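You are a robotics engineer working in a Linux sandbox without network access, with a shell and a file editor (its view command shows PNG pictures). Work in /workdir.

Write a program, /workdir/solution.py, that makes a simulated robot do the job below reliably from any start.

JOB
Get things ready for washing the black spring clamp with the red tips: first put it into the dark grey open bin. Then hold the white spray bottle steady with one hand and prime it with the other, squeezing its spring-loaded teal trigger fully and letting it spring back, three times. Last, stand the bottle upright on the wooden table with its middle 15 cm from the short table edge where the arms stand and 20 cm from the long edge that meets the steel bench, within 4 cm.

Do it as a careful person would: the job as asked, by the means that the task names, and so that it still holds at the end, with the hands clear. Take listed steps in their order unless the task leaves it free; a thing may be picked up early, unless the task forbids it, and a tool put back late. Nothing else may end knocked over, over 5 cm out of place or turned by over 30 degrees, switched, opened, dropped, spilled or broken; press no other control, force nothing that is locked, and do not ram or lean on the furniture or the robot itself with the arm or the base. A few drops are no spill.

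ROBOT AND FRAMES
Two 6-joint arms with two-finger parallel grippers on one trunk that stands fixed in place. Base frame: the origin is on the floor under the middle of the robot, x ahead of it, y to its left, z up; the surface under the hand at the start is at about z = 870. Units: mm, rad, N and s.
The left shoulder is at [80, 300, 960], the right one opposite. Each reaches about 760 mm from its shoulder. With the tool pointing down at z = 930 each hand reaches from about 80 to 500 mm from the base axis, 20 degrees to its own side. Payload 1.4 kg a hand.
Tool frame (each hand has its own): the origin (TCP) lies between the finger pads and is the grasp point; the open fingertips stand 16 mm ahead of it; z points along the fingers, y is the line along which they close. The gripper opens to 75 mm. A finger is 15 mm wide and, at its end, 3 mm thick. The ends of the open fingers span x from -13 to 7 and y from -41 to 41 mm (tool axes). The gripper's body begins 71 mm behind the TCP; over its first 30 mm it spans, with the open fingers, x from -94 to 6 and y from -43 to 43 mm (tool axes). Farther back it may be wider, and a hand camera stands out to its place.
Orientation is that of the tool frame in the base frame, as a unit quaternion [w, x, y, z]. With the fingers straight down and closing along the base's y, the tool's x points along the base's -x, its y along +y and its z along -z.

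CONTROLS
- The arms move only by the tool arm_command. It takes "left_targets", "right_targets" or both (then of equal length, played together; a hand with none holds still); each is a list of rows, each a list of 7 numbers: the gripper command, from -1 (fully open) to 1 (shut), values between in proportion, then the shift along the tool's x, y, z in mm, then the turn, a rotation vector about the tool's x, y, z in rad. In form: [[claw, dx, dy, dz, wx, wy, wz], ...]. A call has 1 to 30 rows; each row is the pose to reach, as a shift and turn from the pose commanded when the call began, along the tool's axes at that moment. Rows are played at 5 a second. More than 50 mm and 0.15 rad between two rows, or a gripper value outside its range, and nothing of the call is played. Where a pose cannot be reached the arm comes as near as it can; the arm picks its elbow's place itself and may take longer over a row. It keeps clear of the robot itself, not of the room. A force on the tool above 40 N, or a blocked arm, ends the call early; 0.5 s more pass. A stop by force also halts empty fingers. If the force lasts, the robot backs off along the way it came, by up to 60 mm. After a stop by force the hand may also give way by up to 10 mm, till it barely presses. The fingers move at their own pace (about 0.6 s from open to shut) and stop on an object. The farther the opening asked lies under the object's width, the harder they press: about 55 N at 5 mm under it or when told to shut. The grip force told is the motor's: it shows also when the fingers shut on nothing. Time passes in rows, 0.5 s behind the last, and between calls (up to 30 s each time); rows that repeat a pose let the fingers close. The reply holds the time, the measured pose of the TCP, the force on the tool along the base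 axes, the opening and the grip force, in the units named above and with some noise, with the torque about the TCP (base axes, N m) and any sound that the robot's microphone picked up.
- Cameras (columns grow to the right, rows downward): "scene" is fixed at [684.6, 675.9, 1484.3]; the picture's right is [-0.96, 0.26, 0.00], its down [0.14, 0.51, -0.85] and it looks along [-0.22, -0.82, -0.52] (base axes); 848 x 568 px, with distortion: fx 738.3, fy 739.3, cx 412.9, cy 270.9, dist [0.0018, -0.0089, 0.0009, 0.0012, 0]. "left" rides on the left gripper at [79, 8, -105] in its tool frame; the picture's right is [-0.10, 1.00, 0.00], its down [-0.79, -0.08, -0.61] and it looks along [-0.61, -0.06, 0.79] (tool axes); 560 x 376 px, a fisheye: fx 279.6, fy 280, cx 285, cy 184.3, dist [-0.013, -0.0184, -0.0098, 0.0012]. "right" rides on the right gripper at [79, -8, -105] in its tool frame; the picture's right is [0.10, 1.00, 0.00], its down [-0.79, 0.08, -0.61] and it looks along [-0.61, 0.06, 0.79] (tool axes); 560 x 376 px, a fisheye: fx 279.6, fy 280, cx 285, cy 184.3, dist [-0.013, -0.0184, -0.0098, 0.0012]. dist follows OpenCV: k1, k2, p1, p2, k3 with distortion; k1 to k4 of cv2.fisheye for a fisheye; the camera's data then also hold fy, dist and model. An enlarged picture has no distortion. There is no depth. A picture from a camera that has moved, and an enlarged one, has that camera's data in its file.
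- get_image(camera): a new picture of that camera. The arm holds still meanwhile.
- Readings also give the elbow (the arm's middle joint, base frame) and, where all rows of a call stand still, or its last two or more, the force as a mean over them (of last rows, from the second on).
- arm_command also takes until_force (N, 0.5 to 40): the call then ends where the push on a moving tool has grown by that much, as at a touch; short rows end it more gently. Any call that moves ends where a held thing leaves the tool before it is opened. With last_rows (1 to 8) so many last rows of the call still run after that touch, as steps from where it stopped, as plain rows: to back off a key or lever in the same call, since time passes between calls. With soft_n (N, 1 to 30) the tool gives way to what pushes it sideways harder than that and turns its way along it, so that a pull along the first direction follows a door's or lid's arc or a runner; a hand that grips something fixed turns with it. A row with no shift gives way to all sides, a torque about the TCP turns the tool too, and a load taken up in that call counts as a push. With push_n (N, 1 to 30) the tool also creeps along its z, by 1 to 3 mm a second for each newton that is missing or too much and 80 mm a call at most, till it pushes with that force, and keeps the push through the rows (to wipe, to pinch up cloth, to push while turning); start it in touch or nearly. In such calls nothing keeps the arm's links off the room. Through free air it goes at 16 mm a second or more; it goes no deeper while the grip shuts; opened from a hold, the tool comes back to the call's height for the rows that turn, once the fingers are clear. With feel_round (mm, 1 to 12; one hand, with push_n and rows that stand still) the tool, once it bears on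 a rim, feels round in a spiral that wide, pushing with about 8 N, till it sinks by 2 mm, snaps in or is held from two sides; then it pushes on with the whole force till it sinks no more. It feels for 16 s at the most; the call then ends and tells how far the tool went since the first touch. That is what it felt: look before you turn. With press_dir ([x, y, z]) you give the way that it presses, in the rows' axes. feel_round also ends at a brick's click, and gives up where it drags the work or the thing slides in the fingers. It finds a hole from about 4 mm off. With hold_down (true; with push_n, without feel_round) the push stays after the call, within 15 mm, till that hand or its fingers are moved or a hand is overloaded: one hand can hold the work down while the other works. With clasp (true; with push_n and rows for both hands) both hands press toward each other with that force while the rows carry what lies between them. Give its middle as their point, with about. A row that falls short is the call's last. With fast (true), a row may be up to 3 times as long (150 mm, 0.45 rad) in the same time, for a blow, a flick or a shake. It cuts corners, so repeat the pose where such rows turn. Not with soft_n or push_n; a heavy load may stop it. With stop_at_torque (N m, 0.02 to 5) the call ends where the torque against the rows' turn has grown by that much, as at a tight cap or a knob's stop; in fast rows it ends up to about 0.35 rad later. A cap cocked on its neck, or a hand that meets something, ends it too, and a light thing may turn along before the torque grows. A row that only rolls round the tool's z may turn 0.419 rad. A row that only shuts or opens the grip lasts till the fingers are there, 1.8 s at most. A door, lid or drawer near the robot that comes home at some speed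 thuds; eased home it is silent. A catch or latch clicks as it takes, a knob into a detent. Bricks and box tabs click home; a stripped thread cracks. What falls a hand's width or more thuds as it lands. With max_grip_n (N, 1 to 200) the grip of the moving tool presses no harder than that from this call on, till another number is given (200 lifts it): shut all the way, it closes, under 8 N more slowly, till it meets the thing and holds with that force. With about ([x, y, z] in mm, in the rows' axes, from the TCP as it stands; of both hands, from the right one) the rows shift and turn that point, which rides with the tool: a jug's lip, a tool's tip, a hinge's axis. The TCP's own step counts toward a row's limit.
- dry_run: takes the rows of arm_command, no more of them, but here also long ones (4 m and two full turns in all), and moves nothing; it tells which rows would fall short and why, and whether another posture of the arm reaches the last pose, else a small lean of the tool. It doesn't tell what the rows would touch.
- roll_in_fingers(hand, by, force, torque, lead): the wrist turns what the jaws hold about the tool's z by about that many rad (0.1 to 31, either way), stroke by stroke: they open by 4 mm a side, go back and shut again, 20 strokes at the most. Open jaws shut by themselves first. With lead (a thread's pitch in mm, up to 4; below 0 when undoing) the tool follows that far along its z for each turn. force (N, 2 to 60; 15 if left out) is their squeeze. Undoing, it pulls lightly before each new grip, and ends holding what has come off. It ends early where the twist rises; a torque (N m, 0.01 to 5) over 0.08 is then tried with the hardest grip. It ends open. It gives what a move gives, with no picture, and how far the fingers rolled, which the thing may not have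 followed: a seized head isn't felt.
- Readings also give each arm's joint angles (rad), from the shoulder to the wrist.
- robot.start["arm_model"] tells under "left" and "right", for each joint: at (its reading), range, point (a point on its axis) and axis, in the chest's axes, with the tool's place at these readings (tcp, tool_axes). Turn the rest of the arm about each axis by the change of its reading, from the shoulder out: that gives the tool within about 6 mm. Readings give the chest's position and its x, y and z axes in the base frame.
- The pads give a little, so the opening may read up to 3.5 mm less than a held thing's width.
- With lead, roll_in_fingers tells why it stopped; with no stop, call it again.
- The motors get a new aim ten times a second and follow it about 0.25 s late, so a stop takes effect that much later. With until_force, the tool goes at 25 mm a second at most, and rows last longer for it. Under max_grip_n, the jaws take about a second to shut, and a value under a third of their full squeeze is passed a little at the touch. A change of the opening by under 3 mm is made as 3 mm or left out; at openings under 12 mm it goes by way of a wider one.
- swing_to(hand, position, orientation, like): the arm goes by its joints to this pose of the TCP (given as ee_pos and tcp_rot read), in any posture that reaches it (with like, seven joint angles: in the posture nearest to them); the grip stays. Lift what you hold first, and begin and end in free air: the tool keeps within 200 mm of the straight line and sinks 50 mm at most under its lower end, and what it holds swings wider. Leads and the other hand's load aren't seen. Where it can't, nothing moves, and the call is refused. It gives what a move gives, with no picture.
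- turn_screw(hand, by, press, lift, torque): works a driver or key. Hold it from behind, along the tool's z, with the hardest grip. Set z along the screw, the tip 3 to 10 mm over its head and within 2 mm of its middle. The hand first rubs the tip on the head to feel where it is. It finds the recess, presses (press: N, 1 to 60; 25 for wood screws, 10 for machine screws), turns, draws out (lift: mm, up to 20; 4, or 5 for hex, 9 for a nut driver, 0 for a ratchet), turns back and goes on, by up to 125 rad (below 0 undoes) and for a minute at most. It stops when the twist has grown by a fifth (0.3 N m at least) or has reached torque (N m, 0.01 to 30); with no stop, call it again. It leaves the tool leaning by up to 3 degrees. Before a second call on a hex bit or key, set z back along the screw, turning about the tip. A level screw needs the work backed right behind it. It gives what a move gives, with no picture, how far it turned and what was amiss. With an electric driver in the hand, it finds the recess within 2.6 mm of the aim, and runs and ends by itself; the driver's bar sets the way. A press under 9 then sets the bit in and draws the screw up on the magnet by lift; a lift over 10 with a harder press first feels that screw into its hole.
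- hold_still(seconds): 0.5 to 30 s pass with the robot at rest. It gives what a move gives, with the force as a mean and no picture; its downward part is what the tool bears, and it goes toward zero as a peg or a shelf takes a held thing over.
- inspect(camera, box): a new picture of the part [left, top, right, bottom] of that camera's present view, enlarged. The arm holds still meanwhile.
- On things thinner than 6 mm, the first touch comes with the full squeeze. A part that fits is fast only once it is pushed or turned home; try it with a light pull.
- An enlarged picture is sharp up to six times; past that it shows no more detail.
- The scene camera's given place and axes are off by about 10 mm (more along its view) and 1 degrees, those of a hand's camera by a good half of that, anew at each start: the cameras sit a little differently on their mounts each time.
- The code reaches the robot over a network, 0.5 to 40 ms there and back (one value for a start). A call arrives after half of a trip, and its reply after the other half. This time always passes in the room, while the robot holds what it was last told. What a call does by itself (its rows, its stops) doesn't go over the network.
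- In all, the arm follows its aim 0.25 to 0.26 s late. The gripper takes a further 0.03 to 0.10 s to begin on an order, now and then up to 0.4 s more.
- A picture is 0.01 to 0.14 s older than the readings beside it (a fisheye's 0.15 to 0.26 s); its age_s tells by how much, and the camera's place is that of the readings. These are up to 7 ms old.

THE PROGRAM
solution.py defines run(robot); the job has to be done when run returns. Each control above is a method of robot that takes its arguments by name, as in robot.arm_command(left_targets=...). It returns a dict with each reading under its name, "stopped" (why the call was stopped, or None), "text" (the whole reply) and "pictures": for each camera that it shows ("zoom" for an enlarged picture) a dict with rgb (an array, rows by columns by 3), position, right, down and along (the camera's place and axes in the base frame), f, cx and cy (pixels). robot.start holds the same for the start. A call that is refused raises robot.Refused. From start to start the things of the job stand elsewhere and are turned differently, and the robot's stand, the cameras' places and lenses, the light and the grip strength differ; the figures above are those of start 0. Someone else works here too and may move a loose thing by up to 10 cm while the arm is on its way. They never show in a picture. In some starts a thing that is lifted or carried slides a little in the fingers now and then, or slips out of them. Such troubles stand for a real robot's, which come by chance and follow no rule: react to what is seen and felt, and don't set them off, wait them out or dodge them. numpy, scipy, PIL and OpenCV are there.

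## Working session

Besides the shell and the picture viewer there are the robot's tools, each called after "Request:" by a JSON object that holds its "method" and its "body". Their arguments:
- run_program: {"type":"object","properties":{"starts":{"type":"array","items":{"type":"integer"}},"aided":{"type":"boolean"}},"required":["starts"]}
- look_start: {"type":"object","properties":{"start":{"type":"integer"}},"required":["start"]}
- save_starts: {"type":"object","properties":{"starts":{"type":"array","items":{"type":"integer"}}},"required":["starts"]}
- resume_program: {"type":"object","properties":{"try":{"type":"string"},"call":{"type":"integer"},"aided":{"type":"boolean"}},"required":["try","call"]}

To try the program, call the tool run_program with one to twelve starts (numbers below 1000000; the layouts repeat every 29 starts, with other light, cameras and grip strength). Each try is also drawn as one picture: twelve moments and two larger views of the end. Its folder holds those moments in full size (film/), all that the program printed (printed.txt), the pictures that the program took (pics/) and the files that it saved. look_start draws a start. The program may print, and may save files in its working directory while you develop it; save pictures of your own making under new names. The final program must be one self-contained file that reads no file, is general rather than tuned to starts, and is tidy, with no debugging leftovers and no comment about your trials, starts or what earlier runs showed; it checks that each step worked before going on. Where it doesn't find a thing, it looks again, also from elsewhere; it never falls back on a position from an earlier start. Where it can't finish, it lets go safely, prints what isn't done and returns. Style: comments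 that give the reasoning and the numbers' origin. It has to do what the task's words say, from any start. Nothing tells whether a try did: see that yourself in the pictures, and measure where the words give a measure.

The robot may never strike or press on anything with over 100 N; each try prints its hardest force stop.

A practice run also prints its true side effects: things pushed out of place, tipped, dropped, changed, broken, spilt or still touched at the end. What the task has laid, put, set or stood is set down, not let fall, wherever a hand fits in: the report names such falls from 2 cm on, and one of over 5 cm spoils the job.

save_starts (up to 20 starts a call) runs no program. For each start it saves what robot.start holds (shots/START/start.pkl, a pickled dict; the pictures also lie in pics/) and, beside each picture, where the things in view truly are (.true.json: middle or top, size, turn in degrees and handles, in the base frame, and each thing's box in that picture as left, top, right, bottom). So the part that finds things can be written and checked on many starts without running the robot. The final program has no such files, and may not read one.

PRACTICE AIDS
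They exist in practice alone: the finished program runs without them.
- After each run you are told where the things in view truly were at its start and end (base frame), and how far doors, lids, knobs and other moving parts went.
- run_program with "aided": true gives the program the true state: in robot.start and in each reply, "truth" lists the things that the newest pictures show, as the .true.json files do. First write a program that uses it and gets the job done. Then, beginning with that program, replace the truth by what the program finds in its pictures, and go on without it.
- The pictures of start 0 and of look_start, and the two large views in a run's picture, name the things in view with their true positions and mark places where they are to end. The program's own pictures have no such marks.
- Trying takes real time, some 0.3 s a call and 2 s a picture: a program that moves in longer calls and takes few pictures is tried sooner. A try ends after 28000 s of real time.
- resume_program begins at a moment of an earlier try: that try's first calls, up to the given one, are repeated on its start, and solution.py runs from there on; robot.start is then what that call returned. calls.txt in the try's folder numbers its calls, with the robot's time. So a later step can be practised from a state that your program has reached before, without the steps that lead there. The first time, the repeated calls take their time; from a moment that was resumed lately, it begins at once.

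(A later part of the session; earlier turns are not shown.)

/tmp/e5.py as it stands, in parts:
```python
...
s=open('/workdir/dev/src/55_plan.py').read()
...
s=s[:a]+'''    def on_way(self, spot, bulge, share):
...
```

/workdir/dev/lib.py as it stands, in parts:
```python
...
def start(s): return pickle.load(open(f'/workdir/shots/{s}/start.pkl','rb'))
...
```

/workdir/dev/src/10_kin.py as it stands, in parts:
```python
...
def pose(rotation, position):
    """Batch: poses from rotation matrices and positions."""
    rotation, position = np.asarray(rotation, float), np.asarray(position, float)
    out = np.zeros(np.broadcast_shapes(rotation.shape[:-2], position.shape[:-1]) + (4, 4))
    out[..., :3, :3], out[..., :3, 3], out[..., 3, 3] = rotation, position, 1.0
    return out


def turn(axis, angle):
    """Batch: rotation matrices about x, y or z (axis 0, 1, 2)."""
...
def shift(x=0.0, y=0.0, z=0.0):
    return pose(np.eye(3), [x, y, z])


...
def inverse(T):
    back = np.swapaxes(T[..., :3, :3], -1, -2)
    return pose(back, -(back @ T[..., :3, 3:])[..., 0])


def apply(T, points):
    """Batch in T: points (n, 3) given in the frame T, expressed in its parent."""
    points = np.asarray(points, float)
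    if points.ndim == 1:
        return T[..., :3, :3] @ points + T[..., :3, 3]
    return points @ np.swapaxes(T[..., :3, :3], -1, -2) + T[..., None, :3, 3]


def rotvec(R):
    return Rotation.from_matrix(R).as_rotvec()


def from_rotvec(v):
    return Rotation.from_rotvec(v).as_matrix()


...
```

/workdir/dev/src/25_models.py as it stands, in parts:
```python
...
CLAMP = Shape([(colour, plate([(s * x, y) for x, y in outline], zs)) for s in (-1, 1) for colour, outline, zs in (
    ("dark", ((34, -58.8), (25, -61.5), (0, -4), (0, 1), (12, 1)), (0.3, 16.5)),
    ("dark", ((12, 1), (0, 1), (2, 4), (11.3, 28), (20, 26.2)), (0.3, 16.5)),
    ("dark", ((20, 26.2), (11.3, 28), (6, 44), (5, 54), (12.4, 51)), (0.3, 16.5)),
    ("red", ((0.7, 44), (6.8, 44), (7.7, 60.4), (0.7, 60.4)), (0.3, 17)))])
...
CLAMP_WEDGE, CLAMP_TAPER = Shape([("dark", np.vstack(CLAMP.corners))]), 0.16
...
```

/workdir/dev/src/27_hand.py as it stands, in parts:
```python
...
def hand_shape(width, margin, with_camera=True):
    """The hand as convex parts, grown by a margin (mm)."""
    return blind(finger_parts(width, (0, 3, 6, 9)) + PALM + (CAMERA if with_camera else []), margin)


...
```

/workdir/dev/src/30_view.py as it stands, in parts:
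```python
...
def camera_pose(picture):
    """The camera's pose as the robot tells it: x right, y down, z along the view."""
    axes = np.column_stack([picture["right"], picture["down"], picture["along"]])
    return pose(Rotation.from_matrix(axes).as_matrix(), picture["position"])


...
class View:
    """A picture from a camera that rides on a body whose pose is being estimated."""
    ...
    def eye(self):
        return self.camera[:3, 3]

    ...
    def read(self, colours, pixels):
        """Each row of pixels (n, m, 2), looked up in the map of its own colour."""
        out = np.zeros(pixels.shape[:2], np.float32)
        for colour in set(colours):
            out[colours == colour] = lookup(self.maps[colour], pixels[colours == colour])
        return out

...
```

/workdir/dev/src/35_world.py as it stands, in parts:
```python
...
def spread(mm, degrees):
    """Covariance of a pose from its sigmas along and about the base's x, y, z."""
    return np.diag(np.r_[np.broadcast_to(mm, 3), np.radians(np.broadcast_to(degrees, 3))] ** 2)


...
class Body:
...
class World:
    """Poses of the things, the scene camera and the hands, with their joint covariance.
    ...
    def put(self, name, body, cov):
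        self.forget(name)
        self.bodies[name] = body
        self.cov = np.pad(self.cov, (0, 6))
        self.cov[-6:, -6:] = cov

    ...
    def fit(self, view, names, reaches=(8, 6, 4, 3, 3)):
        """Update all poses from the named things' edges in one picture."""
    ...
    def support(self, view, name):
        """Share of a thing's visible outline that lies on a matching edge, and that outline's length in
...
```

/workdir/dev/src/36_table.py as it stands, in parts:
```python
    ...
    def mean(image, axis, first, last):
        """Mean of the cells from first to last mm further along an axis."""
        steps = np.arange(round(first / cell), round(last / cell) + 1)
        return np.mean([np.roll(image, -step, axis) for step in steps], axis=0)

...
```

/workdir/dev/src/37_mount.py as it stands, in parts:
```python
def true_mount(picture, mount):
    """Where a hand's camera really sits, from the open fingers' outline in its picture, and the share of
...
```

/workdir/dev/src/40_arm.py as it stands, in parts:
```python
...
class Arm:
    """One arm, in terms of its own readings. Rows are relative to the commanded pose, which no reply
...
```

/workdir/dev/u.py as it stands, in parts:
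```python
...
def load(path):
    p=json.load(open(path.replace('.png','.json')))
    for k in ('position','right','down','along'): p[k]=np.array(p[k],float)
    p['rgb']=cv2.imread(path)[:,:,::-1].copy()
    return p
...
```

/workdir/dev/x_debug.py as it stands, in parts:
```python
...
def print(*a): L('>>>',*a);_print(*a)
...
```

View /tmp/m.png

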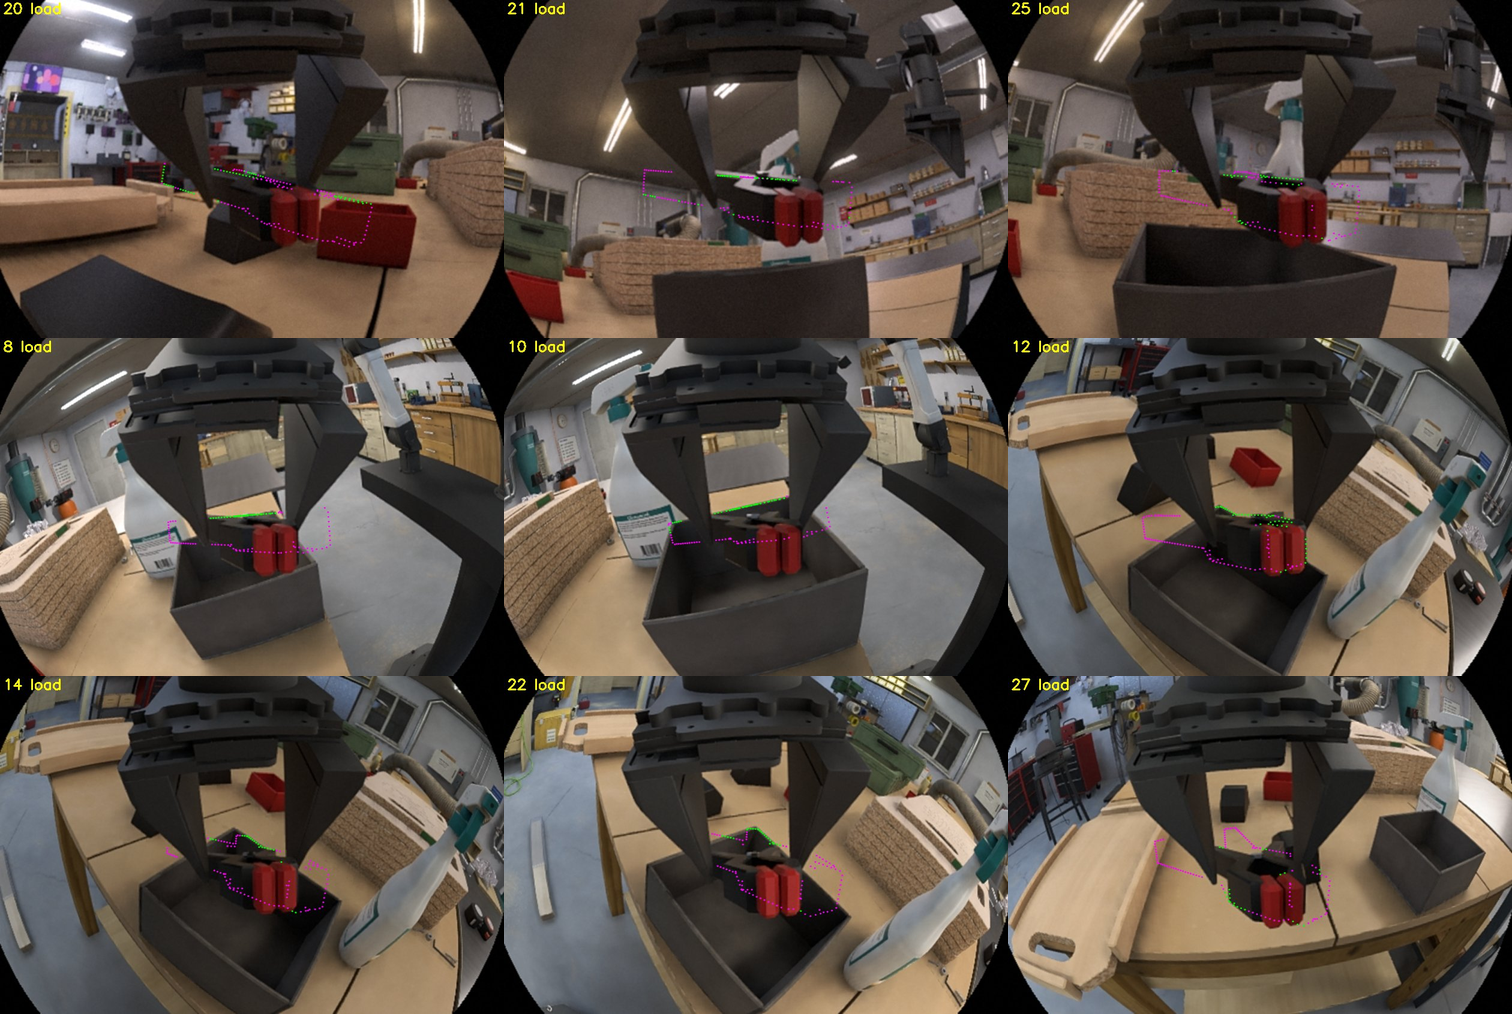

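```bash
cd /workdir; cat dev/src/25_models.py dev/src/30_view.py dev/src/35_world.py
```

```text
# The things' measures (mm) are taken from enlarged pictures. Each has its origin on the table.
BIN_HALF, BIN_HEIGHT, BIN_WALL = (74.6, 69.7), 79.0, 3.0
BIN = open_box("dark", *BIN_HALF, BIN_HEIGHT, BIN_WALL)
TUB = open_box("red", 34.7, 44.6, 49.0, 2.5)
BLOCK = Shape([("dark", slab([(-45, 0), (44.6, 0), (38.6, 35), (11, 59), (-20, 54.5)], 24.2))])

# The jig and the stack of boards have the table's colour and so no outline to go by. They only bound the free
# part of the table; this is the room they take up from its corner, with 10 mm to spare.
CLUTTER = Shape([("wood", box((-90, 335), (822, 1000), (0, 52))), ("wood", box((380, 440), (20, 470), (0, 128)))])

# The clamp's y runs from the handles through the pivot (origin) to the red tips.
CLAMP = Shape([(colour, plate([(s * x, y) for x, y in outline], zs)) for s in (-1, 1) for colour, outline, zs in (
    ("dark", ((34, -58.8), (25, -61.5), (0, -4), (0, 1), (12, 1)), (0.3, 16.5)),
    ("dark", ((12, 1), (0, 1), (2, 4), (11.3, 28), (20, 26.2)), (0.3, 16.5)),
    ("dark", ((20, 26.2), (11.3, 28), (6, 44), (5, 54), (12.4, 51)), (0.3, 16.5)),
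    ("red", ((0.7, 44), (6.8, 44), (7.7, 60.4), (0.7, 60.4)), (0.3, 17)))])
# The fingers find no way in between its handles, so they treat it as one solid wedge whose long
# sides taper by this angle.
CLAMP_WEDGE, CLAMP_TAPER = Shape([("dark", np.vstack(CLAMP.corners))]), 0.16

# The bottle's z is the neck's axis and its x points the way it sprays.
COLLAR_RADIUS, TRIGGER_FRONT, HEAD_HALF_WIDTH = 16.3, 47.0, 11.2
BOTTLE = Shape([
    ("white", loft([(0, 47.3, 26, 2.6), (7, 52.6, 29.7, 2.6), (90, 52.6, 29.7, 2.6), (110, 50.9, 27.7, 2.6),
                    (125, 43.5, 26.4, 2.3), (180, 15.1, 15.1, 2)], 24)),
    ("white", cylinder(13.9, 178, 209)),
    ("teal", cylinder(COLLAR_RADIUS, 208.5, 227)),
    ("teal", cylinder(12, 226, 240)),
    ("white", slab([(-30, 237), (12, 240), (44.3, 250), (44.3, 267), (40, 270.7), (-22.5, 267), (-31, 260)], HEAD_HALF_WIDTH)),
    ("white", slab([(-39.2, 230), (-34, 227), (-17, 237), (-22, 262), (-31.5, 259)], HEAD_HALF_WIDTH)),
    ("teal", box((44.5, 57.7), (-7.4, 7.4), (253, 268))),
    ("teal", slab([(32, 246), (39, 248), (TRIGGER_FRONT, 221), (39.6, 223)], 6.3)),
    ("teal", slab([(TRIGGER_FRONT, 221), (39.6, 223), (38.9, 201.7), (43.4, 201.7)], 6.3))])

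# ---------------------------------------------------------------- pictures

def ramp(value, zero, one):
    return np.clip((value - zero) / (one - zero), 0, 1).astype(np.float32)


def camera_pose(picture):
    """The camera's pose as the robot tells it: x right, y down, z along the view."""
    axes = np.column_stack([picture["right"], picture["down"], picture["along"]])
    return pose(Rotation.from_matrix(axes).as_matrix(), picture["position"])


def lookup(image, pixels):
    """Bilinear samples of an image at pixels (n, m, 2); 0 outside."""
    pixels = np.clip(pixels, -9, 9999).astype(np.float32)
    return cv2.remap(image, pixels[..., 0], pixels[..., 1], cv2.INTER_LINEAR)


class View:
    """A picture from a camera that rides on a body whose pose is being estimated."""

    def __init__(self, picture, carrier, mount, wood=None):
        """wood: the table's colour in this camera's earlier pictures, for when too little of it shows."""
        self.picture, self.carrier, self.mount, self.wood = picture, carrier, mount, wood
        self.rgb = cv2.GaussianBlur(picture["rgb"].astype(np.float32), (0, 0), 0.7)
        self.f = picture["f"]
        self.maps = self.colour_maps()

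    @property
    def camera(self):
        return self.carrier.T @ self.mount

    @property
    def eye(self):
        return self.camera[:3, 3]

    def project(self, points, camera=None):
        """Pixels of base-frame points, and whether they lie within the picture."""
        camera = self.camera if camera is None else camera
        p = self.picture
        x, y, z = np.moveaxis((points - camera[:3, 3]) @ camera[:3, :3], -1, 0)
        if p.get("model") == "fisheye":
            r = np.hypot(x, y) + 1e-9
            angle = np.arctan2(r, z)
            valid = angle < 1.0  # the lens's image circle
            scale = angle * np.polyval([*p["dist"][::-1], 1], angle ** 2) / r
            x, y = x * scale, y * scale
        else:
            valid = z > 1
            x, y = x / np.maximum(z, 1), y / np.maximum(z, 1)
            if p.get("dist") is not None:
                k1, k2, p1, p2, k3 = p["dist"]
                r2 = np.minimum(x * x + y * y, 1.5)
                scale = 1 + r2 * (k1 + r2 * (k2 + r2 * k3))
                x, y = (x * scale + 2 * p1 * x * y + p2 * (r2 + 2 * x * x),
                        y * scale + p1 * (r2 + 2 * y * y) + 2 * p2 * x * y)
        u, v = p["f"] * x + p["cx"], p.get("fy", p["f"]) * y + p["cy"]
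        rows, columns = self.rgb.shape[:2]
        return np.stack([u, v], -1), valid & (u > 1) & (v > 1) & (u < columns - 2) & (v < rows - 2)

    def colour_maps(self):
        """How much each pixel looks like each colour, 0 to 1. Light and colour cast vary, so darkness
        and paleness are judged against the table top in the same picture."""
        r, g, b = np.moveaxis(self.rgb, -1, 0)
        warmth, redness = (r - b) / (r + b + 10), (r - g) / (r + g + 10)
        grid = box(np.arange(480, 900, 8), np.arange(-400, 500, 8), [TABLE_Z])
        pixels, seen = self.project(grid)
        rows, columns = pixels[seen, 1].astype(int), pixels[seen, 0].astype(int)
        woody = ((warmth > 0.1) & (redness > 0) & (redness < 0.24) & (r > 60))[rows, columns]
        samples = self.rgb[rows[woody], columns[woody]]
        # Dark things look brown in the light from the table, so only the brighter samples count.
        samples = samples[samples[:, 1] > 0.7 * np.percentile(np.r_[0, samples[:, 1]], 92)]
        if len(samples) > (30 if self.wood is None else 150):
            self.wood = np.median(samples, axis=0)
        wood = (160.0, 130.0, 100.0) if self.wood is None else self.wood
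        clipped = 1 + 0.25 * ramp(wood[0], 245, 254)  # an overexposed table is brighter than its pixels tell
        bright = g / wood[1]
        tan = (r / wood[0] / clipped - 0.6 * b / wood[2]) / 0.4  # 1 on the table, 0.6 in its shadows, 0.2 on grey
        pale = (r / wood[0] - b / wood[2]) / (r / wood[0] + b / wood[2] + 0.05)  # 0 on the table
        red = ramp(redness, 0.25, 0.42)
        teal = ramp(-redness, 0.06, 0.22) * ramp(abs(g - b) / (g + b + 10), 0.25, 0.15)
        return {"red": red, "teal": teal,
                "dark": ramp(tan, 0.52, 0.26) * ramp(bright / clipped, 0.75, 0.55) * (1 - red) * (1 - teal),
                "white": ramp(pale, -0.07, -0.15) * ramp(bright, 0.5, 0.7) * (1 - teal),
                "wood": ramp(pale, -0.16, -0.09) * ramp(bright, 0.4, 0.6) * (1 - red)}

    def read(self, colours, pixels):
        """Each row of pixels (n, m, 2), looked up in the map of its own colour."""
        out = np.zeros(pixels.shape[:2], np.float32)
        for colour in set(colours):
            out[colours == colour] = lookup(self.maps[colour], pixels[colours == colour])
        return out

    def edges(self, points, normals, colours, reach):
        """Look up to reach pixels either way along each normal for the place where the colour ends.
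        Gives the offset (mm), the step's height (0: none found) and the size of a pixel (mm)."""
        pixel = np.linalg.norm(points - self.eye, axis=1) / self.f
        steps = np.arange(-reach - 3, reach + 4)
        pixels, seen = self.project(points[:, None] + (pixel[:, None] * steps)[..., None] * normals[:, None])
        profile = self.read(colours, pixels)
        n = 2 * reach + 1
        drop = sum(profile[:, k:k + n] - profile[:, 6 - k:6 - k + n] for k in range(3)) / 3
        drop *= seen[:, :n] & seen[:, 6:]
        best = np.argmax(drop * (1 - 0.4 * (steps[3:-3] / (reach + 1)) ** 2), axis=1)
        row = np.arange(len(points))
        # The colour maps' thresholds would bias the place: take the middle of the raw change instead.
        change = np.linalg.norm(np.diff(lookup(self.rgb, pixels), axis=1), axis=2) ** 2
        window = best[:, None] + np.arange(1, 5)
        weight = change[row[:, None], window] + 1e-6
        place = np.sum(weight * (steps[window] + 0.5), 1) / weight.sum(1)
        return place * pixel, np.where(drop[row, best] > 0.3, drop[row, best], 0), pixel


# ---------------------------------------------------------------- what stands where

def spread(mm, degrees):
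    """Covariance of a pose from its sigmas along and about the base's x, y, z."""
    return np.diag(np.r_[np.broadcast_to(mm, 3), np.radians(np.broadcast_to(degrees, 3))] ** 2)


STANDING = spread((30, 30, 0.2), (0.1, 0.1, 15))


class Body:
    def __init__(self, T, shape=None):
        self.T, self.shape = T, shape


class World:
    """Poses of the things, the scene camera and the hands, with their joint covariance.

    No camera's pose is told well enough to work by (the hands' are several degrees off), but the things'
    shapes are known and they stand on a level table. So each picture is used to fit the camera and the
    things to each other: the models' outlines are pulled onto the colour edges, as in a Kalman filter."""

    def __init__(self):
        self.bodies, self.cov = {}, np.zeros((0, 0))
        self.screens = []  # what hides things, such as the robot's parts: (shape, body, pose on that body)

    def __getitem__(self, name):
        return self.bodies[name].T

    def __contains__(self, name):
        return name in self.bodies

    def slot(self, name):
        return 6 * list(self.bodies).index(name) + np.arange(6)

    def forget(self, name):
        if name in self:
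            keep = np.setdiff1d(np.arange(len(self.cov)), self.slot(name))
            self.cov = self.cov[np.ix_(keep, keep)]
            del self.bodies[name]

    def put(self, name, body, cov):
        self.forget(name)
        self.bodies[name] = body
        self.cov = np.pad(self.cov, (0, 6))
        self.cov[-6:, -6:] = cov

    def loosen(self, name, cov):
        self.cov[np.ix_(self.slot(name), self.slot(name))] += cov

    def things(self):
        return [name for name, body in self.bodies.items() if body.shape is not None]

    def snapshot(self):
        return {name: (body, body.T) for name, body in self.bodies.items()}, self.cov.copy()

    def restore(self, snapshot):
        self.bodies, self.cov = {name: body for name, (body, _) in snapshot[0].items()}, snapshot[1].copy()
        for body, T in snapshot[0].values():
            body.T = T

    def first_hit(self, eye, points, solids):
        """Range and colour of what the rays meet first. A ray through anything blind is blind."""
        depth, colour = np.full(len(points), np.inf), np.full(len(points), "", "U5")
        rays = points - eye
        rays /= np.linalg.norm(rays, axis=1, keepdims=True)
        for shape, T in solids:
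            near = np.flatnonzero(np.linalg.norm(np.cross(rays, apply(T, shape.middle) - eye), axis=1) < shape.radius)
            if len(near):
                d, c = shape.cast(T, eye, points[near])
                d[np.isfinite(d) & (c == "blind")] = 0
                closer = d < depth[near]
                depth[near[closer]], colour[near[closer]] = d[closer], c[closer]
        return depth, colour

    def solids(self):
        things = [(self.bodies[name].shape, self[name]) for name in self.things()]
        return things + [(shape, body.T @ T) for shape, body, T in self.screens]

    def contour(self, view, name):
        """The part of a thing's outline that should show as a colour edge in this view."""
        body, eye = self.bodies[name], view.eye
        pixel = np.linalg.norm(apply(body.T, body.shape.middle) - eye) / view.f
        points, normals, colours = body.shape.outline(body.T, eye, np.clip(2 * pixel, 2.0, 5.0))
        seen = view.project(points)[1]
        points, normals, colours = points[seen], normals[seen], colours[seen]
        solids = self.solids()
        outside = self.first_hit(eye, points + 2.5 * normals, solids)[1]
        depth, inside = self.first_hit(eye, points - 0.5 * normals, solids)
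        own = body.shape.cast(body.T, eye, points - 0.5 * normals)[0]
        keep = (inside == colours) & (own <= depth) & (outside != colours) & (outside != "blind")
        return points[keep], normals[keep], colours[keep]

    def fit(self, view, names, reaches=(8, 6, 4, 3, 3)):
        """Update all poses from the named things' edges in one picture."""
        prior = np.linalg.inv(self.cov)
        moved = np.zeros(len(prior))
        carrier = self.slot(next(n for n, b in self.bodies.items() if b is view.carrier))
        information = prior
        for reach in reaches:
            rows = []
            for name in names:
                points, normals, colours = self.contour(view, name)
                if len(points) < 20:  # so short a piece fits on many an edge
                    continue
                offset, height, pixel = view.edges(points, normals, colours, reach)
                J = np.zeros((len(points), len(prior)))
                for slot, T, sign in ((self.slot(name), self[name], 1), (carrier, view.carrier.T, -1)):
                    J[:, slot] = sign * np.c_[normals, np.cross(points - T[:3, 3], normals)]
                # Neighbouring samples share their errors: a thing counts as 30 samples at the most.
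                sigma = np.hypot(0.6 * pixel, 0.5)
                weight = height / sigma ** 2 * min(0.5, 30 / len(points))
                rows.append(np.c_[offset, weight, np.maximum(sigma, 0.3 * reach * pixel), J])
            if not rows:
                break
            rows = np.vstack(rows)
            offset, weight, scale, J = rows[:, 0], rows[:, 1], rows[:, 2], rows[:, 3:]
            step = np.zeros(len(prior))
            for widen in (2, 1, 1):
                w = weight / (1 + ((offset - J @ step) / (widen * scale)) ** 2) ** 1.5
                information = prior + J.T @ (w[:, None] * J)
                step = np.linalg.solve(information, J.T @ (w * offset) - prior @ moved)
            moved += step
            for body, change in zip(self.bodies.values(), step.reshape(-1, 6)):
                body.T = pose(from_rotvec(change[3:]) @ body.T[:3, :3], body.T[:3, 3] + change[:3])
        self.cov = np.linalg.inv(information)

    def align(self, view, names, side):
        """Turn a hand's camera, as far as its pose is in doubt, till the outlines of the named things lie
        roughly on their colours. This brings them within the reach of fit."""
        parts = [self.contour(view, name) for name in names]
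        parts = [[column[::1 + len(part[0]) // 50] for column in part] for part in parts if len(part[0]) > 10]
        if not parts:
            return
        points, normals, colours = (np.concatenate(column) for column in zip(*parts))
        pixel = np.linalg.norm(points - view.eye, axis=1, keepdims=True) / view.f
        # A shift of the camera looks much like a turn, the more so the nearer the things are.
        place, angle = self.cov.diagonal()[self.slot(side)].reshape(2, 3).max(1)
        degrees = np.clip(2.5 * np.degrees(np.sqrt(angle + place / np.median(pixel * view.f) ** 2)), 2.25, 12)
        maps = {colour: cv2.GaussianBlur(view.maps[colour], (0, 0), 2.0) for colour in set(colours)}
        swings = np.radians(0.75 * np.arange(-(degrees // 0.75), degrees // 0.75 + 1))
        turns = box(swings, swings, np.radians(np.linspace(-0.7, 0.7, 7) * degrees))
        camera, score = view.camera, -0.1 * np.sum(turns ** 2, 1) / np.radians(degrees) ** 2 * len(points) * 0.3
        for sign in (1, -1):
            local = apply(inverse(camera), points - sign * 4 * pixel * normals) @ from_rotvec(turns)
            pixels, seen = view.project(local, np.eye(4))
            for colour in maps:
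                score += sign * np.sum((lookup(maps[colour], pixels[:, colours == colour]) - 0.5) * seen[:, colours == colour], 1)
        view.carrier.T = camera @ pose(from_rotvec(turns[score.argmax()]), (0, 0, 0)) @ inverse(view.mount)

    def support(self, view, name):
        """Share of a thing's visible outline that lies on a matching edge, and that outline's length in
        samples. The colours count alike, so that the small red or teal parts have their say."""
        points, normals, colours = self.contour(view, name)
        if len(points) < 6:
            return 0.0, len(points)
        offset, height, pixel = view.edges(points, normals, colours, 4)
        good = (height > 0) & (abs(offset) < np.maximum(1.5 * pixel, 2.0))
        # The same colour on both sides, as of the bottle before a white wall, says little either way.
        across = points[:, None] + np.multiply.outer(pixel, (-3, 3))[..., None] * normals[:, None]
        say = np.where(~good & (view.read(colours, view.project(across)[0]).min(1) > 0.5), 0.3, 1)
        groups = [colours == colour for colour in set(colours)]
        shares = [good[g].sum() / say[g].sum() for g in groups]
        return np.average(shares, weights=[min(say[g].sum(), 15) for g in groups]), len(points)

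    def search(self, view, shape, key, period, area):
        """Likely poses of a shape standing in area (x0, x1, y0, y1), best first: a grid over place and
        turn, scored by the right colour just inside the outline and not just outside it. key is a point
        of the shape and its colour, to skip hopeless places; period is the turn that leaves it alike."""
        eye, found = view.eye, []
        rows, columns = view.rgb.shape[:2]
        # Where other things or the robot cover the picture, there is no evidence either way.
        covered = np.zeros((rows, columns), np.uint8)
        for other, T in self.solids():
            for corners in other.corners:
                pixels, seen = view.project(apply(T, corners))
                if seen.any() and np.all(abs(pixels) < 4000):
                    cv2.fillConvexPoly(covered, cv2.convexHull(pixels.astype(np.int32)), 1)
        free = 1 - cv2.dilate(covered, np.ones((3, 3), np.uint8)).astype(np.float32)
        pixel = np.linalg.norm(np.array([area[0], (area[2] + area[3]) / 2, TABLE_Z]) - eye) / view.f
        maps = {c: cv2.GaussianBlur((view.maps[c] - 0.5) * free, (0, 0), 1.5 / pixel) for c in set(shape.colours)}
        tile, step = 120.0, 6.0
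        offsets = box(*[np.arange(step / 2 - tile / 2, tile / 2, step)] * 2, [0])
        for centre in box(np.arange(area[0] + tile / 2, area[1] + tile / 2, tile),
                          np.arange(area[2] + tile / 2, area[3] + tile / 2, tile), [TABLE_Z]):
            for yaw in np.arange(0, period - 0.01, np.radians(9)):
                T = pose(turn(2, yaw), centre)
                pixels, seen = view.project(apply(T, key[0]) + offsets)
                likely = offsets[seen & (lookup(maps[key[1]], pixels[None])[0] > -0.2)]
                if not len(likely):
                    continue
                points, normals, colours = shape.outline(T, eye, shape.radius / 10)
                depth, outside = shape.cast(T, eye, points + 4 * normals)
                rim = np.isinf(depth) | (outside != colours)
                rim &= shape.cast(T, eye, points - 0.5 * normals)[1] == colours
                scores, weights = [], []
                for colour in set(colours[rim]):
                    X, N = points[rim & (colours == colour)], normals[rim & (colours == colour)]
                    inner, outer = (lookup(maps[colour], view.project(likely[:, None] + X + d * N)[0]) for d in (-3.5, 4))
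                    # A wrong colour inside refutes a pose; the same colour outside may be a neighbour.
                    scores.append(np.mean(inner + np.minimum(inner, 0) - outer, 1))
                    weights.append(min(len(X), 12))
                if scores:
                    score = np.average(scores, axis=0, weights=weights)
                    found.append((score.max(), pose(T[:3, :3], centre + likely[score.argmax()])))
        distinct = []
        for score, T in sorted(found, key=lambda pair: -pair[0]):
            if score > 0.15 and all(gap(T, U)[0] > 15 or abs(wrap(yaw_of(T) - yaw_of(U), period)) > 0.4 for U in distinct):
                distinct.append(T)
                if len(distinct) == 4:
                    break
        return distinct

    def crowded(self, name):
        """Whether a thing's pose puts it into another thing, which means that it was mistaken."""
        corners = np.vstack(self.bodies[name].shape.corners)
        core = apply(self[name], 0.7 * corners + 0.3 * corners.mean(0))
        return any(Shape([("", np.vstack(self.bodies[other].shape.corners))]).distance(self[other], core, 5).min() < -4
                   for other in self.things() if other != name and {name, other} != {"clamp", "bin"})

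    def adopt(self, view, name, shape, candidates, enough, least):
        """Fit each candidate pose and keep the best, if at least so many samples of its outline are in view and a
        big enough share of them is really there."""
        self.forget(name)
        before, best, best_score = self.snapshot(), None, 0.0
        for T in candidates:
            self.put(name, Body(T, shape), STANDING)
            self.fit(view, [name], (8, 6, 6, 4, 3, 3))
            share, count = self.support(view, name)
            if share > enough and count >= least and share * count ** 0.3 > best_score and not self.crowded(name):
                best, best_score = self.snapshot(), share * count ** 0.3
            self.restore(before)
        if best:
            self.restore(best)
        return best is not None


# How each thing is looked for: shape, a telltale point with its colour, and its turn of symmetry.
# In this order the big and plain things come first and explain what they hide of the others.
THINGS = {"bottle": (BOTTLE, ((0, 0, 216), "teal"), 2 * np.pi),
          "bin": (BIN, ((0, 0, 40), "dark"), np.pi),
          "tub": (TUB, ((0, 0, 25), "red"), np.pi),
          "block1": (BLOCK, ((0, 0, 30), "dark"), 2 * np.pi),
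          "block2": (BLOCK, ((0, 0, 30), "dark"), 2 * np.pi),
          "clamp": (CLAMP, ((0, 53, 14), "red"), 2 * np.pi)}
WORK_AREA = (440, 920, -480, 480)  # all that the arms can get near
```

```bash
cd /workdir; cat dev/t_load.py; cat dev/src/20_shapes.py | sed -n 1,109p
```

```text
exec(open('/workdir/dev/lib.py').read())
import re
def P(s):
    v=list(map(float,re.split(r'[ |]+',s.strip())));return pose(Rotation.from_euler('ZYX',v[3:],degrees=True).as_matrix(),v[:3])
class H:
    side='left'
for run in sys.argv[1:]:
    D=f'/workdir/runs/{run}/';p0=load(D+'pics/000_left.png')
    st=start(0);told=inverse(Arm(type('R',(),{'start':st}),'left').read)@camera_pose(st['pictures']['left'])
    mount,found=true_mount(p0,told);h=H();h.mount=mount
    S=Sight.__new__(Sight);S.wood={};tr=None;n=0;k=0
    pics=sorted(glob.glob(D+'pics/*_left.png'))
    for l in open(D+'log.txt'):
        m=re.match(r'\s+l #(\d+) move \d+ \[([^\]]*)\]',l)
        if m: call=int(m[1]);T=P(m[2])
        if re.match(r' look \d+ left| load ',l): k+=1
        if 'truth spring' in l: tr=l.split('clamp')[1].strip()
        m=re.match(r' load \d+ ([\d.]+) \[([^\]]*)\] \[([^\]]*)\] w ([\d.]+) \[([^\]]*)\]',l)
        if m:
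            f=pics[k];p=load(f)
            post=P(m[5]);prior=pose(from_rotvec(-np.radians(list(map(float,m[3].split()))))@post[:3,:3],post[:3,3]-list(map(float,m[2].split())))
            h.T=T;h.width=float(m[4]);h.load=(CLAMP,inverse(T)@prior)
            S.robot=type('R',(),{'get_image':lambda s,camera:{'pictures':{'left':p}}})()
            sh=S.look_at_load(h);new=T@h.load[1];d=gap(post,new)
            print(run,f[-12:],'old',m[1],'new %.2f'%sh,'diff %.0fmm %.0fdeg'%(d[0],np.degrees(d[1])),'yaw %.0f'%np.degrees(yaw_of(new)),'truth',tr)
            n+=1
            if n==2: break

# ---------------------------------------------------------------- shapes

class Shape:
    """A union of convex parts, each given as (colour, corner points)."""

    def __init__(self, parts):
        self.colours = np.array([colour for colour, _ in parts])
        self.corners = [np.asarray(points, float) for _, points in parts]
        planes, edges, owners = [], [], []
        for index, points in enumerate(self.corners):
            hull = ConvexHull(points)
            faces = hull.equations
            planes.append(np.unique(faces.round(5), axis=0))
            for i, (triangle, neighbours) in enumerate(zip(hull.simplices, hull.neighbors)):
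                for k, j in enumerate(neighbours):
                    if i < j and faces[i, :3] @ faces[j, :3] < 0.99999:
                        edges.append(np.r_[points[np.delete(triangle, k)].ravel(), faces[i], faces[j]])
                        owners.append(index)
        self.first = np.cumsum([0] + [len(p) for p in planes[:-1]])
        self.planes, self.edges, self.owners = np.vstack(planes), np.array(edges), np.array(owners)
        points = np.vstack(self.corners)
        self.middle = (points.min(0) + points.max(0)) / 2
        self.radius = np.linalg.norm(points - self.middle, axis=1).max()

    def outline(self, T, eye, spacing):
        """Points on each part's silhouette as seen from eye, their outward normals and colours."""
        e = apply(inverse(T), eye)
        rim = (self.edges[:, 6:10] @ np.r_[e, 1] > 0) != (self.edges[:, 10:] @ np.r_[e, 1] > 0)
        edges = self.edges[rim]
        a, b = edges[:, :3], edges[:, 3:6]
        normals = np.cross(b - a, (a - e) / np.linalg.norm(a - e, axis=1, keepdims=True))
        lengths = np.linalg.norm(normals, axis=1) + 1e-9
        normals *= (np.sign(np.sum(normals * (edges[:, 6:9] + edges[:, 10:13]), 1)) / lengths)[:, None]
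        ends = np.cumsum(lengths)
        at = np.arange(spacing / 2, lengths.sum(), spacing)
        i = np.searchsorted(ends, at)
        points = b[i] - (b - a)[i] * ((ends[i] - at) / lengths[i])[:, None]
        return apply(T, points), normals[i] @ T[:3, :3].T, self.colours[self.owners[rim][i]]

    def cast(self, T, eye, points):
        """First hit of the rays from eye through points: range (1 at the point, inf for a miss), colour."""
        back = inverse(T)
        e = apply(back, eye)
        slope = (apply(back, points) - e) @ self.planes[:, :3].T
        slope[slope == 0] = 1e-12
        t = -(self.planes @ np.r_[e, 1]) / slope
        enter = np.maximum.reduceat(np.where(slope < 0, t, -np.inf), self.first, axis=1)
        leave = np.minimum.reduceat(np.where(slope > 0, t, np.inf), self.first, axis=1)
        hits = np.where((enter < leave) & (enter > 0), enter, np.inf)
        return hits.min(1), self.colours[hits.argmin(1)]

    @cached_property
    def cloud(self):
        """Points on the surface, one to a cell of 6 mm. Corners go first, then edges, then faces."""
        points = self.corners + [np.linspace(e[:3], e[3:6], int(np.linalg.norm(e[3:6] - e[:3]) / 3) + 2) for e in self.edges]
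        for corners in self.corners:
            for triangle in corners[ConvexHull(corners).simplices]:
                n = int(np.ptp(triangle, axis=0).max() / 4) + 1
                shares = np.array([(i, j, n - i - j) for i in range(n + 1) for j in range(n + 1 - i)]) / n
                points.append(shares @ triangle)
        points = np.vstack(points)
        return points[np.unique(np.floor(points / 6), axis=0, return_index=True)[1]]

    def distance(self, T, points, cap):
        """Lower bound of the signed distance from points (..., 3) to the shape, at most cap."""
        out = np.full(points.shape[:-1], float(cap))
        near = np.sum((points - apply(T, self.middle)) ** 2, -1) < (self.radius + cap) ** 2
        if near.any():
            heights = apply(inverse(T), points[near]) @ self.planes[:, :3].T + self.planes[:, 3]
            out[near] = np.minimum(np.maximum.reduceat(heights, self.first, axis=1).min(1), cap)
        return out


def box(xs, ys, zs):
    return np.array([(x, y, z) for x in xs for y in ys for z in zs], float)


def plate(outline_xy, zs):
    return np.array([(x, y, z) for x, y in outline_xy for z in zs], float)


def slab(outline_xz, half_width):
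    return np.array([(x, y, z) for x, z in outline_xz for y in (-half_width, half_width)], float)


def loft(rings, sides=16):
    """Rounded sections (z, half length, half width, superellipse exponent)."""
    angle = (np.arange(sides) + 0.5) * 2 * np.pi / sides
    c, s = np.cos(angle), np.sin(angle)
    return np.vstack([np.c_[a * np.sign(c) * abs(c) ** (2 / n), b * np.sign(s) * abs(s) ** (2 / n),
                            np.full(sides, z)] for z, a, b, n in rings])


def cylinder(radius, z0, z1):
    return loft([(z0, radius, radius, 2), (z1, radius, radius, 2)])


def blind(parts, margin):
    """Convex parts, grown by a margin, as a shape that stands for a piece of a picture that cannot be read."""
    grow = box(*[(-margin, margin)] * 3)
    return Shape([("blind", (points[:, None] + grow).reshape(-1, 3)) for points in parts])


def open_box(colour, a, b, height, wall):
    walls = [box((s * a, s * (a - wall)), (-b, b), (0, height)) for s in (-1, 1)]
    walls += [box((-a, a), (s * b, s * (b - wall)), (0, height)) for s in (-1, 1)]
    return Shape([(colour, points) for points in walls + [box((-a, a), (-b, b), (0, wall))]])
```

```bash
cd /workdir; cp -r dev/src dev/src_v5
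cat > dev/mk_loads.py <<'EOF'
# collect all load looks of past runs: (run, mount, [(picfile, T, width, prior_held, post_held, share, new_pinch)])
exec(open('/workdir/dev/lib.py').read())
import re,pickle
def P(s):
    v=list(map(float,re.split(r'[ |]+',s.strip())));return pose(Rotation.from_euler('ZYX',v[3:],degrees=True).as_matrix(),v[:3])
st=start(0);told=inverse(Arm(type('R',(),{'start':st}),'left').read)@camera_pose(st['pictures']['left'])
out=[]
for D in sorted(glob.glob('/workdir/runs/0[34]*_start*/')):
    if int(D.split('/')[-2][:3])<36 or not os.path.exists(D+'log.txt'): continue
    pics=sorted(glob.glob(D+'pics/*_left.png'));k=0;seq=[];new=True
    if not pics: continue
    for l in open(D+'log.txt'):
        m=re.match(r'\s+l #(\d+) move \d+ \[([^\]]*)\]',l)
        if m: T=P(m[2])
        if 'PINCH_CLAMP' in l: new=True
        if re.match(r' look \d+ left| load ',l): k+=1
        m=re.match(r' load \d+ ([\d.]+) \[([^\]]*)\] \[([^\]]*)\] w ([\d.]+) \[([^\]]*)\]',l)
        if m and k<len(pics):
            post=P(m[5]);prior=pose(from_rotvec(-np.radians(list(map(float,m[3].split()))))@post[:3,:3],post[:3,3]-list(map(float,m[2].split())))
            seq.append((pics[k],T,float(m[4]),inverse(T)@prior,inverse(T)@post,float(m[1]),new));new=False
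    if seq: out.append((D.split('/')[-2],true_mount(load(pics[0]),told)[0],seq))
pickle.dump(out,open('/workdir/dev/loads.pkl','wb'))
PAD=np.array([-2,0,7.])
def desc(h,nom):
    at=apply(inverse(h),PAD);d=np.degrees(rotvec(h[:3,:3]@nom[:3,:3].T))
    return 'pad@(%.0f %.0f %.0f) skew %.0f roll %.0f pitch %+.0f'%(*at,np.degrees(np.arcsin(h[1,1])),np.degrees(np.arcsin(h[1,2])),d[1])
for run,mount,seq in out:
    for f,T,w,a,b,sh,new in seq:
        if new: nom=a;print(run,'w',w,'way',int(np.sign(a[2,1])),'nominal',desc(a,a),'|',' ; '.join('%.2f %s'%(s[5],desc(s[4],nom).replace('pad@','').replace('skew ','s').replace('roll ','r').replace('pitch ','p')) for s in seq[seq.index(next(x for x in seq if x[0]==f)):][:3])) if False else None
        if new:
            i=[x[0] for x in seq].index(f)
            print(run[:3]+run[9:],'w%.0f'%w,'%+d'%np.sign(a[2,1]),desc(a,a)[4:-9].replace('skew ','s').replace('roll ','r'),'|',' ; '.join('%.0f %s'%(100*s[5],desc(s[4],nom).replace('pad@','').replace('skew ','s').replace('roll ','r').replace('pitch ','p')) for s in seq[i:i+3]))
EOF
export OMP_NUM_THREADS=1; cat dev/lib.py | head -20; python3 dev/mk_loads.py
```

```text
import sys,glob,time;sys.path.insert(0,'/workdir/dev')
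from u import *
for _f in sorted(glob.glob('/workdir/dev/src/[0-9]*.py')): exec(compile(open(_f).read(),_f,'exec'))
def start(s): return pickle.load(open(f'/workdir/shots/{s}/start.pkl','rb'))
def truth(s):
    T={}
    for k in (s%29,s%29+29):
      for c in ['left','right','scene']:
        try: L=json.load(open(f'/workdir/shots/{k}/pics/000_{c}.true.json'))['things']
        except FileNotFoundError: continue
        for x in L: T[(x['name'],tuple(x['centre']))]=x
    out={}
    for t in T.values():
        c=t['centre'];y=np.radians(t.get('yaw',0))
        if t['name']=='spring clamp': out['clamp']=on_table(c[0],c[1],y)
        if t['name']=='parts bin': out['bin']=on_table(c[0],c[1],y)
        if t['name']=='parts tub' and c[0]<1000: out['tub']=on_table(c[0],c[1],y)
        if t['name']=='spray bottle': out['bottle']=on_table(c[0]+1.5,c[1],y+np.pi)
        if t['name']=='work table': out['table']=on_table(c[0]-1550,c[1]-540,0)
        if t['name']=='hold-down block' and c[0]<1000: out['block1' if t['yaw']<90 else 'block2']=on_table(c[0],c[1],y)Traceback (most recent call last):
  File "/workdir/dev/mk_loads.py", line 9, in <module>
    if int(D.split('/')[-2][:3])<36 or not os.path.exists(D+'log.txt'): continue
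                                           ^^
NameError: name 'os' is not defined. Did you forget to import 'os'?
```

```bash
cd /workdir; export OMP_NUM_THREADS=1; sed -i 's/^import re,pickle/import re,pickle,os/' dev/mk_loads.py; python3 dev/mk_loads.py
```

```text
03716 w44 -1 (1 14 12) s-16 r-2 | 82 (1 15 10) s-7 r-2 p+1 ; 53 (1 14 8) s-8 r-7 p+7 ; 78 (0 11 10) s-7 r-4 p+2
03717 w45 -1 (1 12 12) s-16 r-3 | 88 (-0 14 10) s-8 r-2 p+1 ; 81 (-0 12 10) s-8 r-7 p+4 ; 54 (-1 11 9) s-8 r-5 p+4
03718 w49 -1 (-1 0 13) s-19 r-3 | 89 (0 4 11) s-9 r-3 p+0 ; 81 (1 2 11) s-8 r-4 p+0 ; 86 (1 2 12) s-7 r-3 p+1
03719 w46 -1 (2 11 11) s-12 r2 | 87 (3 8 10) s-5 r0 p+1 ; 94 (2 6 10) s-5 r1 p-1 ; 93 (3 7 11) s-5 r-0 p+0
03720 w41 -1 (-3 18 14) s-13 r-3 | 64 (1 19 11) s-9 r-2 p+1 ; 93 (-2 20 11) s-5 r-3 p+1 ; 90 (-0 21 11) s-6 r-5 p+0
03721 w41 -1 (-1 23 11) s-11 r-1 | 79 (1 24 11) s-9 r-1 p+1 ; 84 (-1 23 10) s-8 r-5 p+2 ; 84 (-2 25 12) s-6 r-2 p-0
03818 w49 -1 (1 1 12) s-19 r-2 | 92 (2 3 11) s-7 r-1 p+0 ; 84 (1 3 11) s-8 r-2 p-0 ; 88 (1 2 11) s-7 r-2 p+1
03832 w43 -1 (-2 13 15) s-17 r-3 | 63 (-5 14 11) s-6 r-6 p+4 ; 92 (-2 14 12) s-2 r-6 p+4 ; 92 (0 17 12) s-1 r-5 p+5
03833 w46 -1 (2 12 13) s-15 r3 | 78 (2 12 12) s-8 r2 p-0 ; 88 (1 10 10) s-7 r-2 p+1 ; 87 (2 10 10) s-5 r-2 p+1
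03851 w52 -1 (-0 -16 11) s-17 r2 | 92 (0 -12 11) s-8 r0 p-0 ; 86 (-1 -11 12) s-9 r2 p-1 ; 77 (0 -10 11) s-8 r2 p-1
03852 w42 -1 (-2 24 12) s-13 r-3 | 80 (1 24 11) s-7 r-2 p+1 ; 87 (0 21 10) s-6 r-4 p+1 ; 89 (-1 23 11) s-7 r2 p-2
03856 w49 -1 (-2 -2 12) s-18 r2 | 90 (1 1 11) s-8 r2 p-1 ; 59 (0 2 10) s-7 r1 p+2 ; 46 (1 1 9) s-6 r2 p+2
03857 w44 -1 (-2 9 12) s-15 r-1 | 68 (-4 8 10) s-6 r-1 p+2 ; 83 (-3 10 11) s-4 r-3 p+3 ; 84 (-3 11 10) s-3 r-3 p+2
03887 w41 -1 (0 23 14) s13 r4 | 87 (2 24 14) s13 r3 p+2 ; 81 (1 22 14) s10 r4 p-0 ; 81 (0 22 14) s10 r4 p+1
03936 w42 -1 (4 20 13) s-7 r-2 | 84 (0 21 13) s-5 r-4 p+1 ; 96 (1 21 12) s-4 r-5 p+2 ; 97 (-0 20 13) s-4 r-5 p+1
03938 w43 -1 (0 19 12) s-11 r-2 | 86 (1 19 11) s-8 r-2 p+0 ; 91 (2 18 12) s-6 r-4 p-0 ; 73 (3 19 12) s-5 r-6 p+1
03939 w45 -1 (-4 9 15) s21 r7 | 91 (-1 13 14) s11 r8 p+2 ; 61 (0 12 14) s10 r8 p+1 ; 73 (1 11 13) s8 r3 p+2
03941 w45 -1 (0 10 12) s-17 r-3 | 64 (-3 11 10) s-10 r-5 p+2 ; 75 (-1 10 9) s-8 r-9 p+1 ; 54 (1 10 5) s-6 r-21 p+2
03953 w46 -1 (4 2 19) s-26 r-9 | 96 (2 13 18) s-8 r-6 p+1 ; 68 (1 12 17) s-7 r-4 p+1 ; 81 (3 13 18) s-7 r-5 p+2
03956 w43 -1 (-0 12 15) s-16 r-2 | 33 (-0 12 15) s-16 r-2 p+0 ; 33 (1 12 15) s-16 r-2 p+0 ; 30 (0 13 15) s-16 r-2 p-0
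04039 w39 -1 (-4 25 15) s22 r3 | 79 (3 28 14) s15 r3 p+2 ; 79 (3 29 13) s15 r2 p+3 ; 81 (5 29 13) s14 r2 p+2
04053 w48 -1 (1 -2 13) s-24 r-3 | 80 (-3 7 9) s-17 r5 p-9 ; 65 (1 5 7) s-8 r2 p-5 ; 76 (2 5 10) s-8 r-2 p+2
04214 w42 -1 (-0 14 13) s22 r5 | 51 (3 15 11) s23 r6 p-0 ; 79 (7 17 10) s14 r7 p-0 ; 59 (5 18 10) s12 r6 p+2
04243 w44 -1 (-4 12 16) s17 r8 | 82 (0 16 13) s6 r6 p+4 ; 90 (-1 16 12) s5 r3 p+1 ; 87 (-0 16 11) s5 r3 p-0
04272 w46 -1 (-2 0 16) s-18 r8 | 81 (2 8 17) s-2 r3 p+2 ; 91 (1 8 13) s-3 r5 p-1 ; 91 (-1 6 13) s-3 r4 p-0
043116 w42 -1 (-1 23 13) s10 r3 | 85 (-1 24 12) s6 r2 p+0 ; 94 (-1 23 12) s6 r1 p-0 ; 91 (-2 23 12) s3 r5 p-1
043117 w49 -1 (1 -3 12) s-17 r-3 | 83 (2 -0 11) s-7 r-1 p+0 ; 90 (2 -1 11) s-7 r-2 p+1 ; 78 (1 -3 10) s-6 r-1 p+1
043118 w49 -1 (2 -4 13) s-12 r2 | 91 (1 -1 12) s-7 r1 p-0 ; 83 (4 -3 11) s-3 r2 p-1 ; 81 (5 -3 12) s-1 r1 p-0
043119 w48 -1 (-1 -2 15) s-17 r-2 | 90 (-0 1 13) s-2 r-3 p+1 ; 91 (0 2 13) s-3 r-3 p+1 ; 89 (-0 1 11) s-3 r-6 p+1
043120 w47 -1 (5 -9 16) s-9 r3 | 77 (1 -2 15) s9 r1 p-2 ; 97 (-3 1 15) s5 r0 p-1 ; 93 (-2 1 14) s4 r1 p-2
043121 w50 -1 (-2 -6 11) s-18 r-3 | 71 (-13 -3 8) s-18 r-7 p-2 ; 66 (-13 -4 10) s-18 r-7 p+3 ; 55 (-9 -7 11) s-14 r-5 p+4
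043122 w43 -1 (2 23 12) s-10 r-2 | 75 (2 24 12) s-9 r-5 p+2 ; 86 (5 24 12) s-2 r-7 p+3 ; 74 (6 22 12) s2 r-3 p+2
043123 w43 -1 (1 19 12) s-10 r-3 | 85 (1 19 11) s-7 r-1 p-1 ; 90 (1 17 10) s-7 r-3 p-1 ; 91 (1 16 10) s-7 r-2 p+0
043124 w49 -1 (-1 -0 13) s-13 r-3 | 81 (1 1 12) s-6 r-1 p+0 ; 89 (2 1 12) s-5 r-1 p-1 ; 68 (-8 3 9) s-15 r-4 p-4
043125 w42 -1 (0 21 11) s-10 r-3 | 82 (-7 24 9) s-21 r-4 p-3 ; 96 (-0 22 11) s-10 r-3 p-1 ; 92 (-2 20 11) s-9 r-3 p-1
```

```bash
cd /workdir; export OMP_NUM_THREADS=1; cat > dev/t_load2.py <<'EOF'
exec(open('/workdir/dev/lib.py').read())
import pickle
from PIL import Image
data=pickle.load(open('/workdir/dev/loads.pkl','rb'))
PAD=np.array([-2,0,7.])
def squared(held):
    at=apply(inverse(held),PAD);skew=np.arcsin(held[1,1])
    return held@pose(turn(2,(skew-np.clip(skew,-CLAMP_TAPER,CLAMP_TAPER))*np.sign(held[1,0])),at)@shift(0,-at[1],-at[2])
def fitload(view,fingers,w,held,mm,deg,reaches):
    world=World();world.screens=[(hand_shape(round(w),1,False),fingers,np.eye(4))]
    world.put('hand',fingers,spread(.1,.05));world.put('load',Body(fingers.T@held,CLAMP),spread(mm,deg))
    s0=world.support(view,'load')[0]
    world.fit(view,['load'],reaches);s,c=world.support(view,'load')
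    return inverse(fingers.T)@world['load'],s,c,s0,world
C=np.vstack(CLAMP.corners)
def dist(a,b): return np.linalg.norm(apply(a,C)-apply(b,C),axis=1).max()
variants={'a':(2,3,(12,9,6,4,3,3),True),'b':(1.5,2,(12,9,6,4,3,3),True),'c':(1.5,2,(12,9,6,4,3,3),False),'d':(1,1.5,(16,12,9,6,4,3,3),False),'e':(1.5,2,(9,6,4,3,3),False)}
res={k:[] for k in variants};old=[]
for run,mount,seq in data:
    views=[];wood=None
    for f,T,w,a,b,sh,new in seq:
        fingers=Body(T);v=View(load(f),fingers,mount,wood);wood=v.wood;views.append((v,fingers))
    groups=np.cumsum([s[6] for s in seq])
    for g in set(groups):
        idx=np.flatnonzero(groups==g)
        if len(idx)<2: continue
        H=[seq[i][4] for i in idx];old.append((max(dist(x,y) for x in H for y in H),run))
        for k,(mm,deg,re_,chain) in variants.items():
            held=nom=squared(seq[idx[0]][3]);H=[];S=[]
            for i in idx:
                h,s,c,s0,W=fitload(*views[i],seq[i][2],squared(held) if chain else nom,mm,deg,re_)
                if s>.5 and c>=25: held=h
                H.append(held);S.append(s)
            res[k].append((max(dist(x,y) for x in H for y in H),run,np.mean(S),np.min(S),dist(nom,H[-1])))
print('old',np.round(np.percentile([r[0] for r in old],[50,80,95,100]),1))
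for k,R in res.items():
    print(k,np.round(np.percentile([r[0] for r in R],[50,80,95,100]),1),'share %.2f'%np.mean([r[2] for r in R]),'from nominal',np.round(np.percentile([r[4] for r in R],[50,80,100]),1),[(r[1][1:3]+r[1][9:],round(r[0]),round(r[3],2)) for r in sorted(R,key=lambda r:-r[0])[:5]])
EOF
time python3 dev/t_load2.py
```

```text
old [ 6.6 14.  23.9 29.5]
a [ 4.3  7.1 10.6 13.2] share 0.79 from nominal [ 5.3 10.2 14.3] [('43121', 13, np.float64(0.24)), ('4272', 11, np.float64(0.44)), ('43124', 11, np.float64(0.65)), ('3857', 9, np.float64(0.64)), ('3956', 8, np.float64(0.38))]
b [ 3.1  7.4  8.6 10.1] share 0.77 from nominal [ 4.2  9.1 13.6] [('4272', 10, np.float64(0.32)), ('43121', 9, np.float64(0.25)), ('43116', 8, np.float64(0.84)), ('43124', 8, np.float64(0.62)), ('3857', 8, np.float64(0.65))]
c [2.7 5.5 7.4 9.8] share 0.74 from nominal [3.5 5.6 8.9] [('43124', 10, np.float64(0.53)), ('4272', 8, np.float64(0.33)), ('3832', 7, np.float64(0.53)), ('43116', 7, np.float64(0.85)), ('43119', 7, np.float64(0.57))]
d [2.2 4.5 6.4 8.4] share 0.73 from nominal [2.9 4.4 8.9] [('4272', 8, np.float64(0.38)), ('43124', 8, np.float64(0.55)), ('4243', 6, np.float64(0.69)), ('43119', 5, np.float64(0.6)), ('3720', 5, np.float64(0.69))]
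e [2.8 5.1 7.4 7.7] share 0.72 from nominal [3.2 4.5 8.8] [('43124', 8, np.float64(0.5)), ('4272', 7, np.float64(0.33)), ('43116', 7, np.float64(0.84)), ('3720', 7, np.float64(0.68)), ('3832', 6, np.float64(0.51))]
real	0m12.924s
user	0m12.710s
sys	0m0.140s
```

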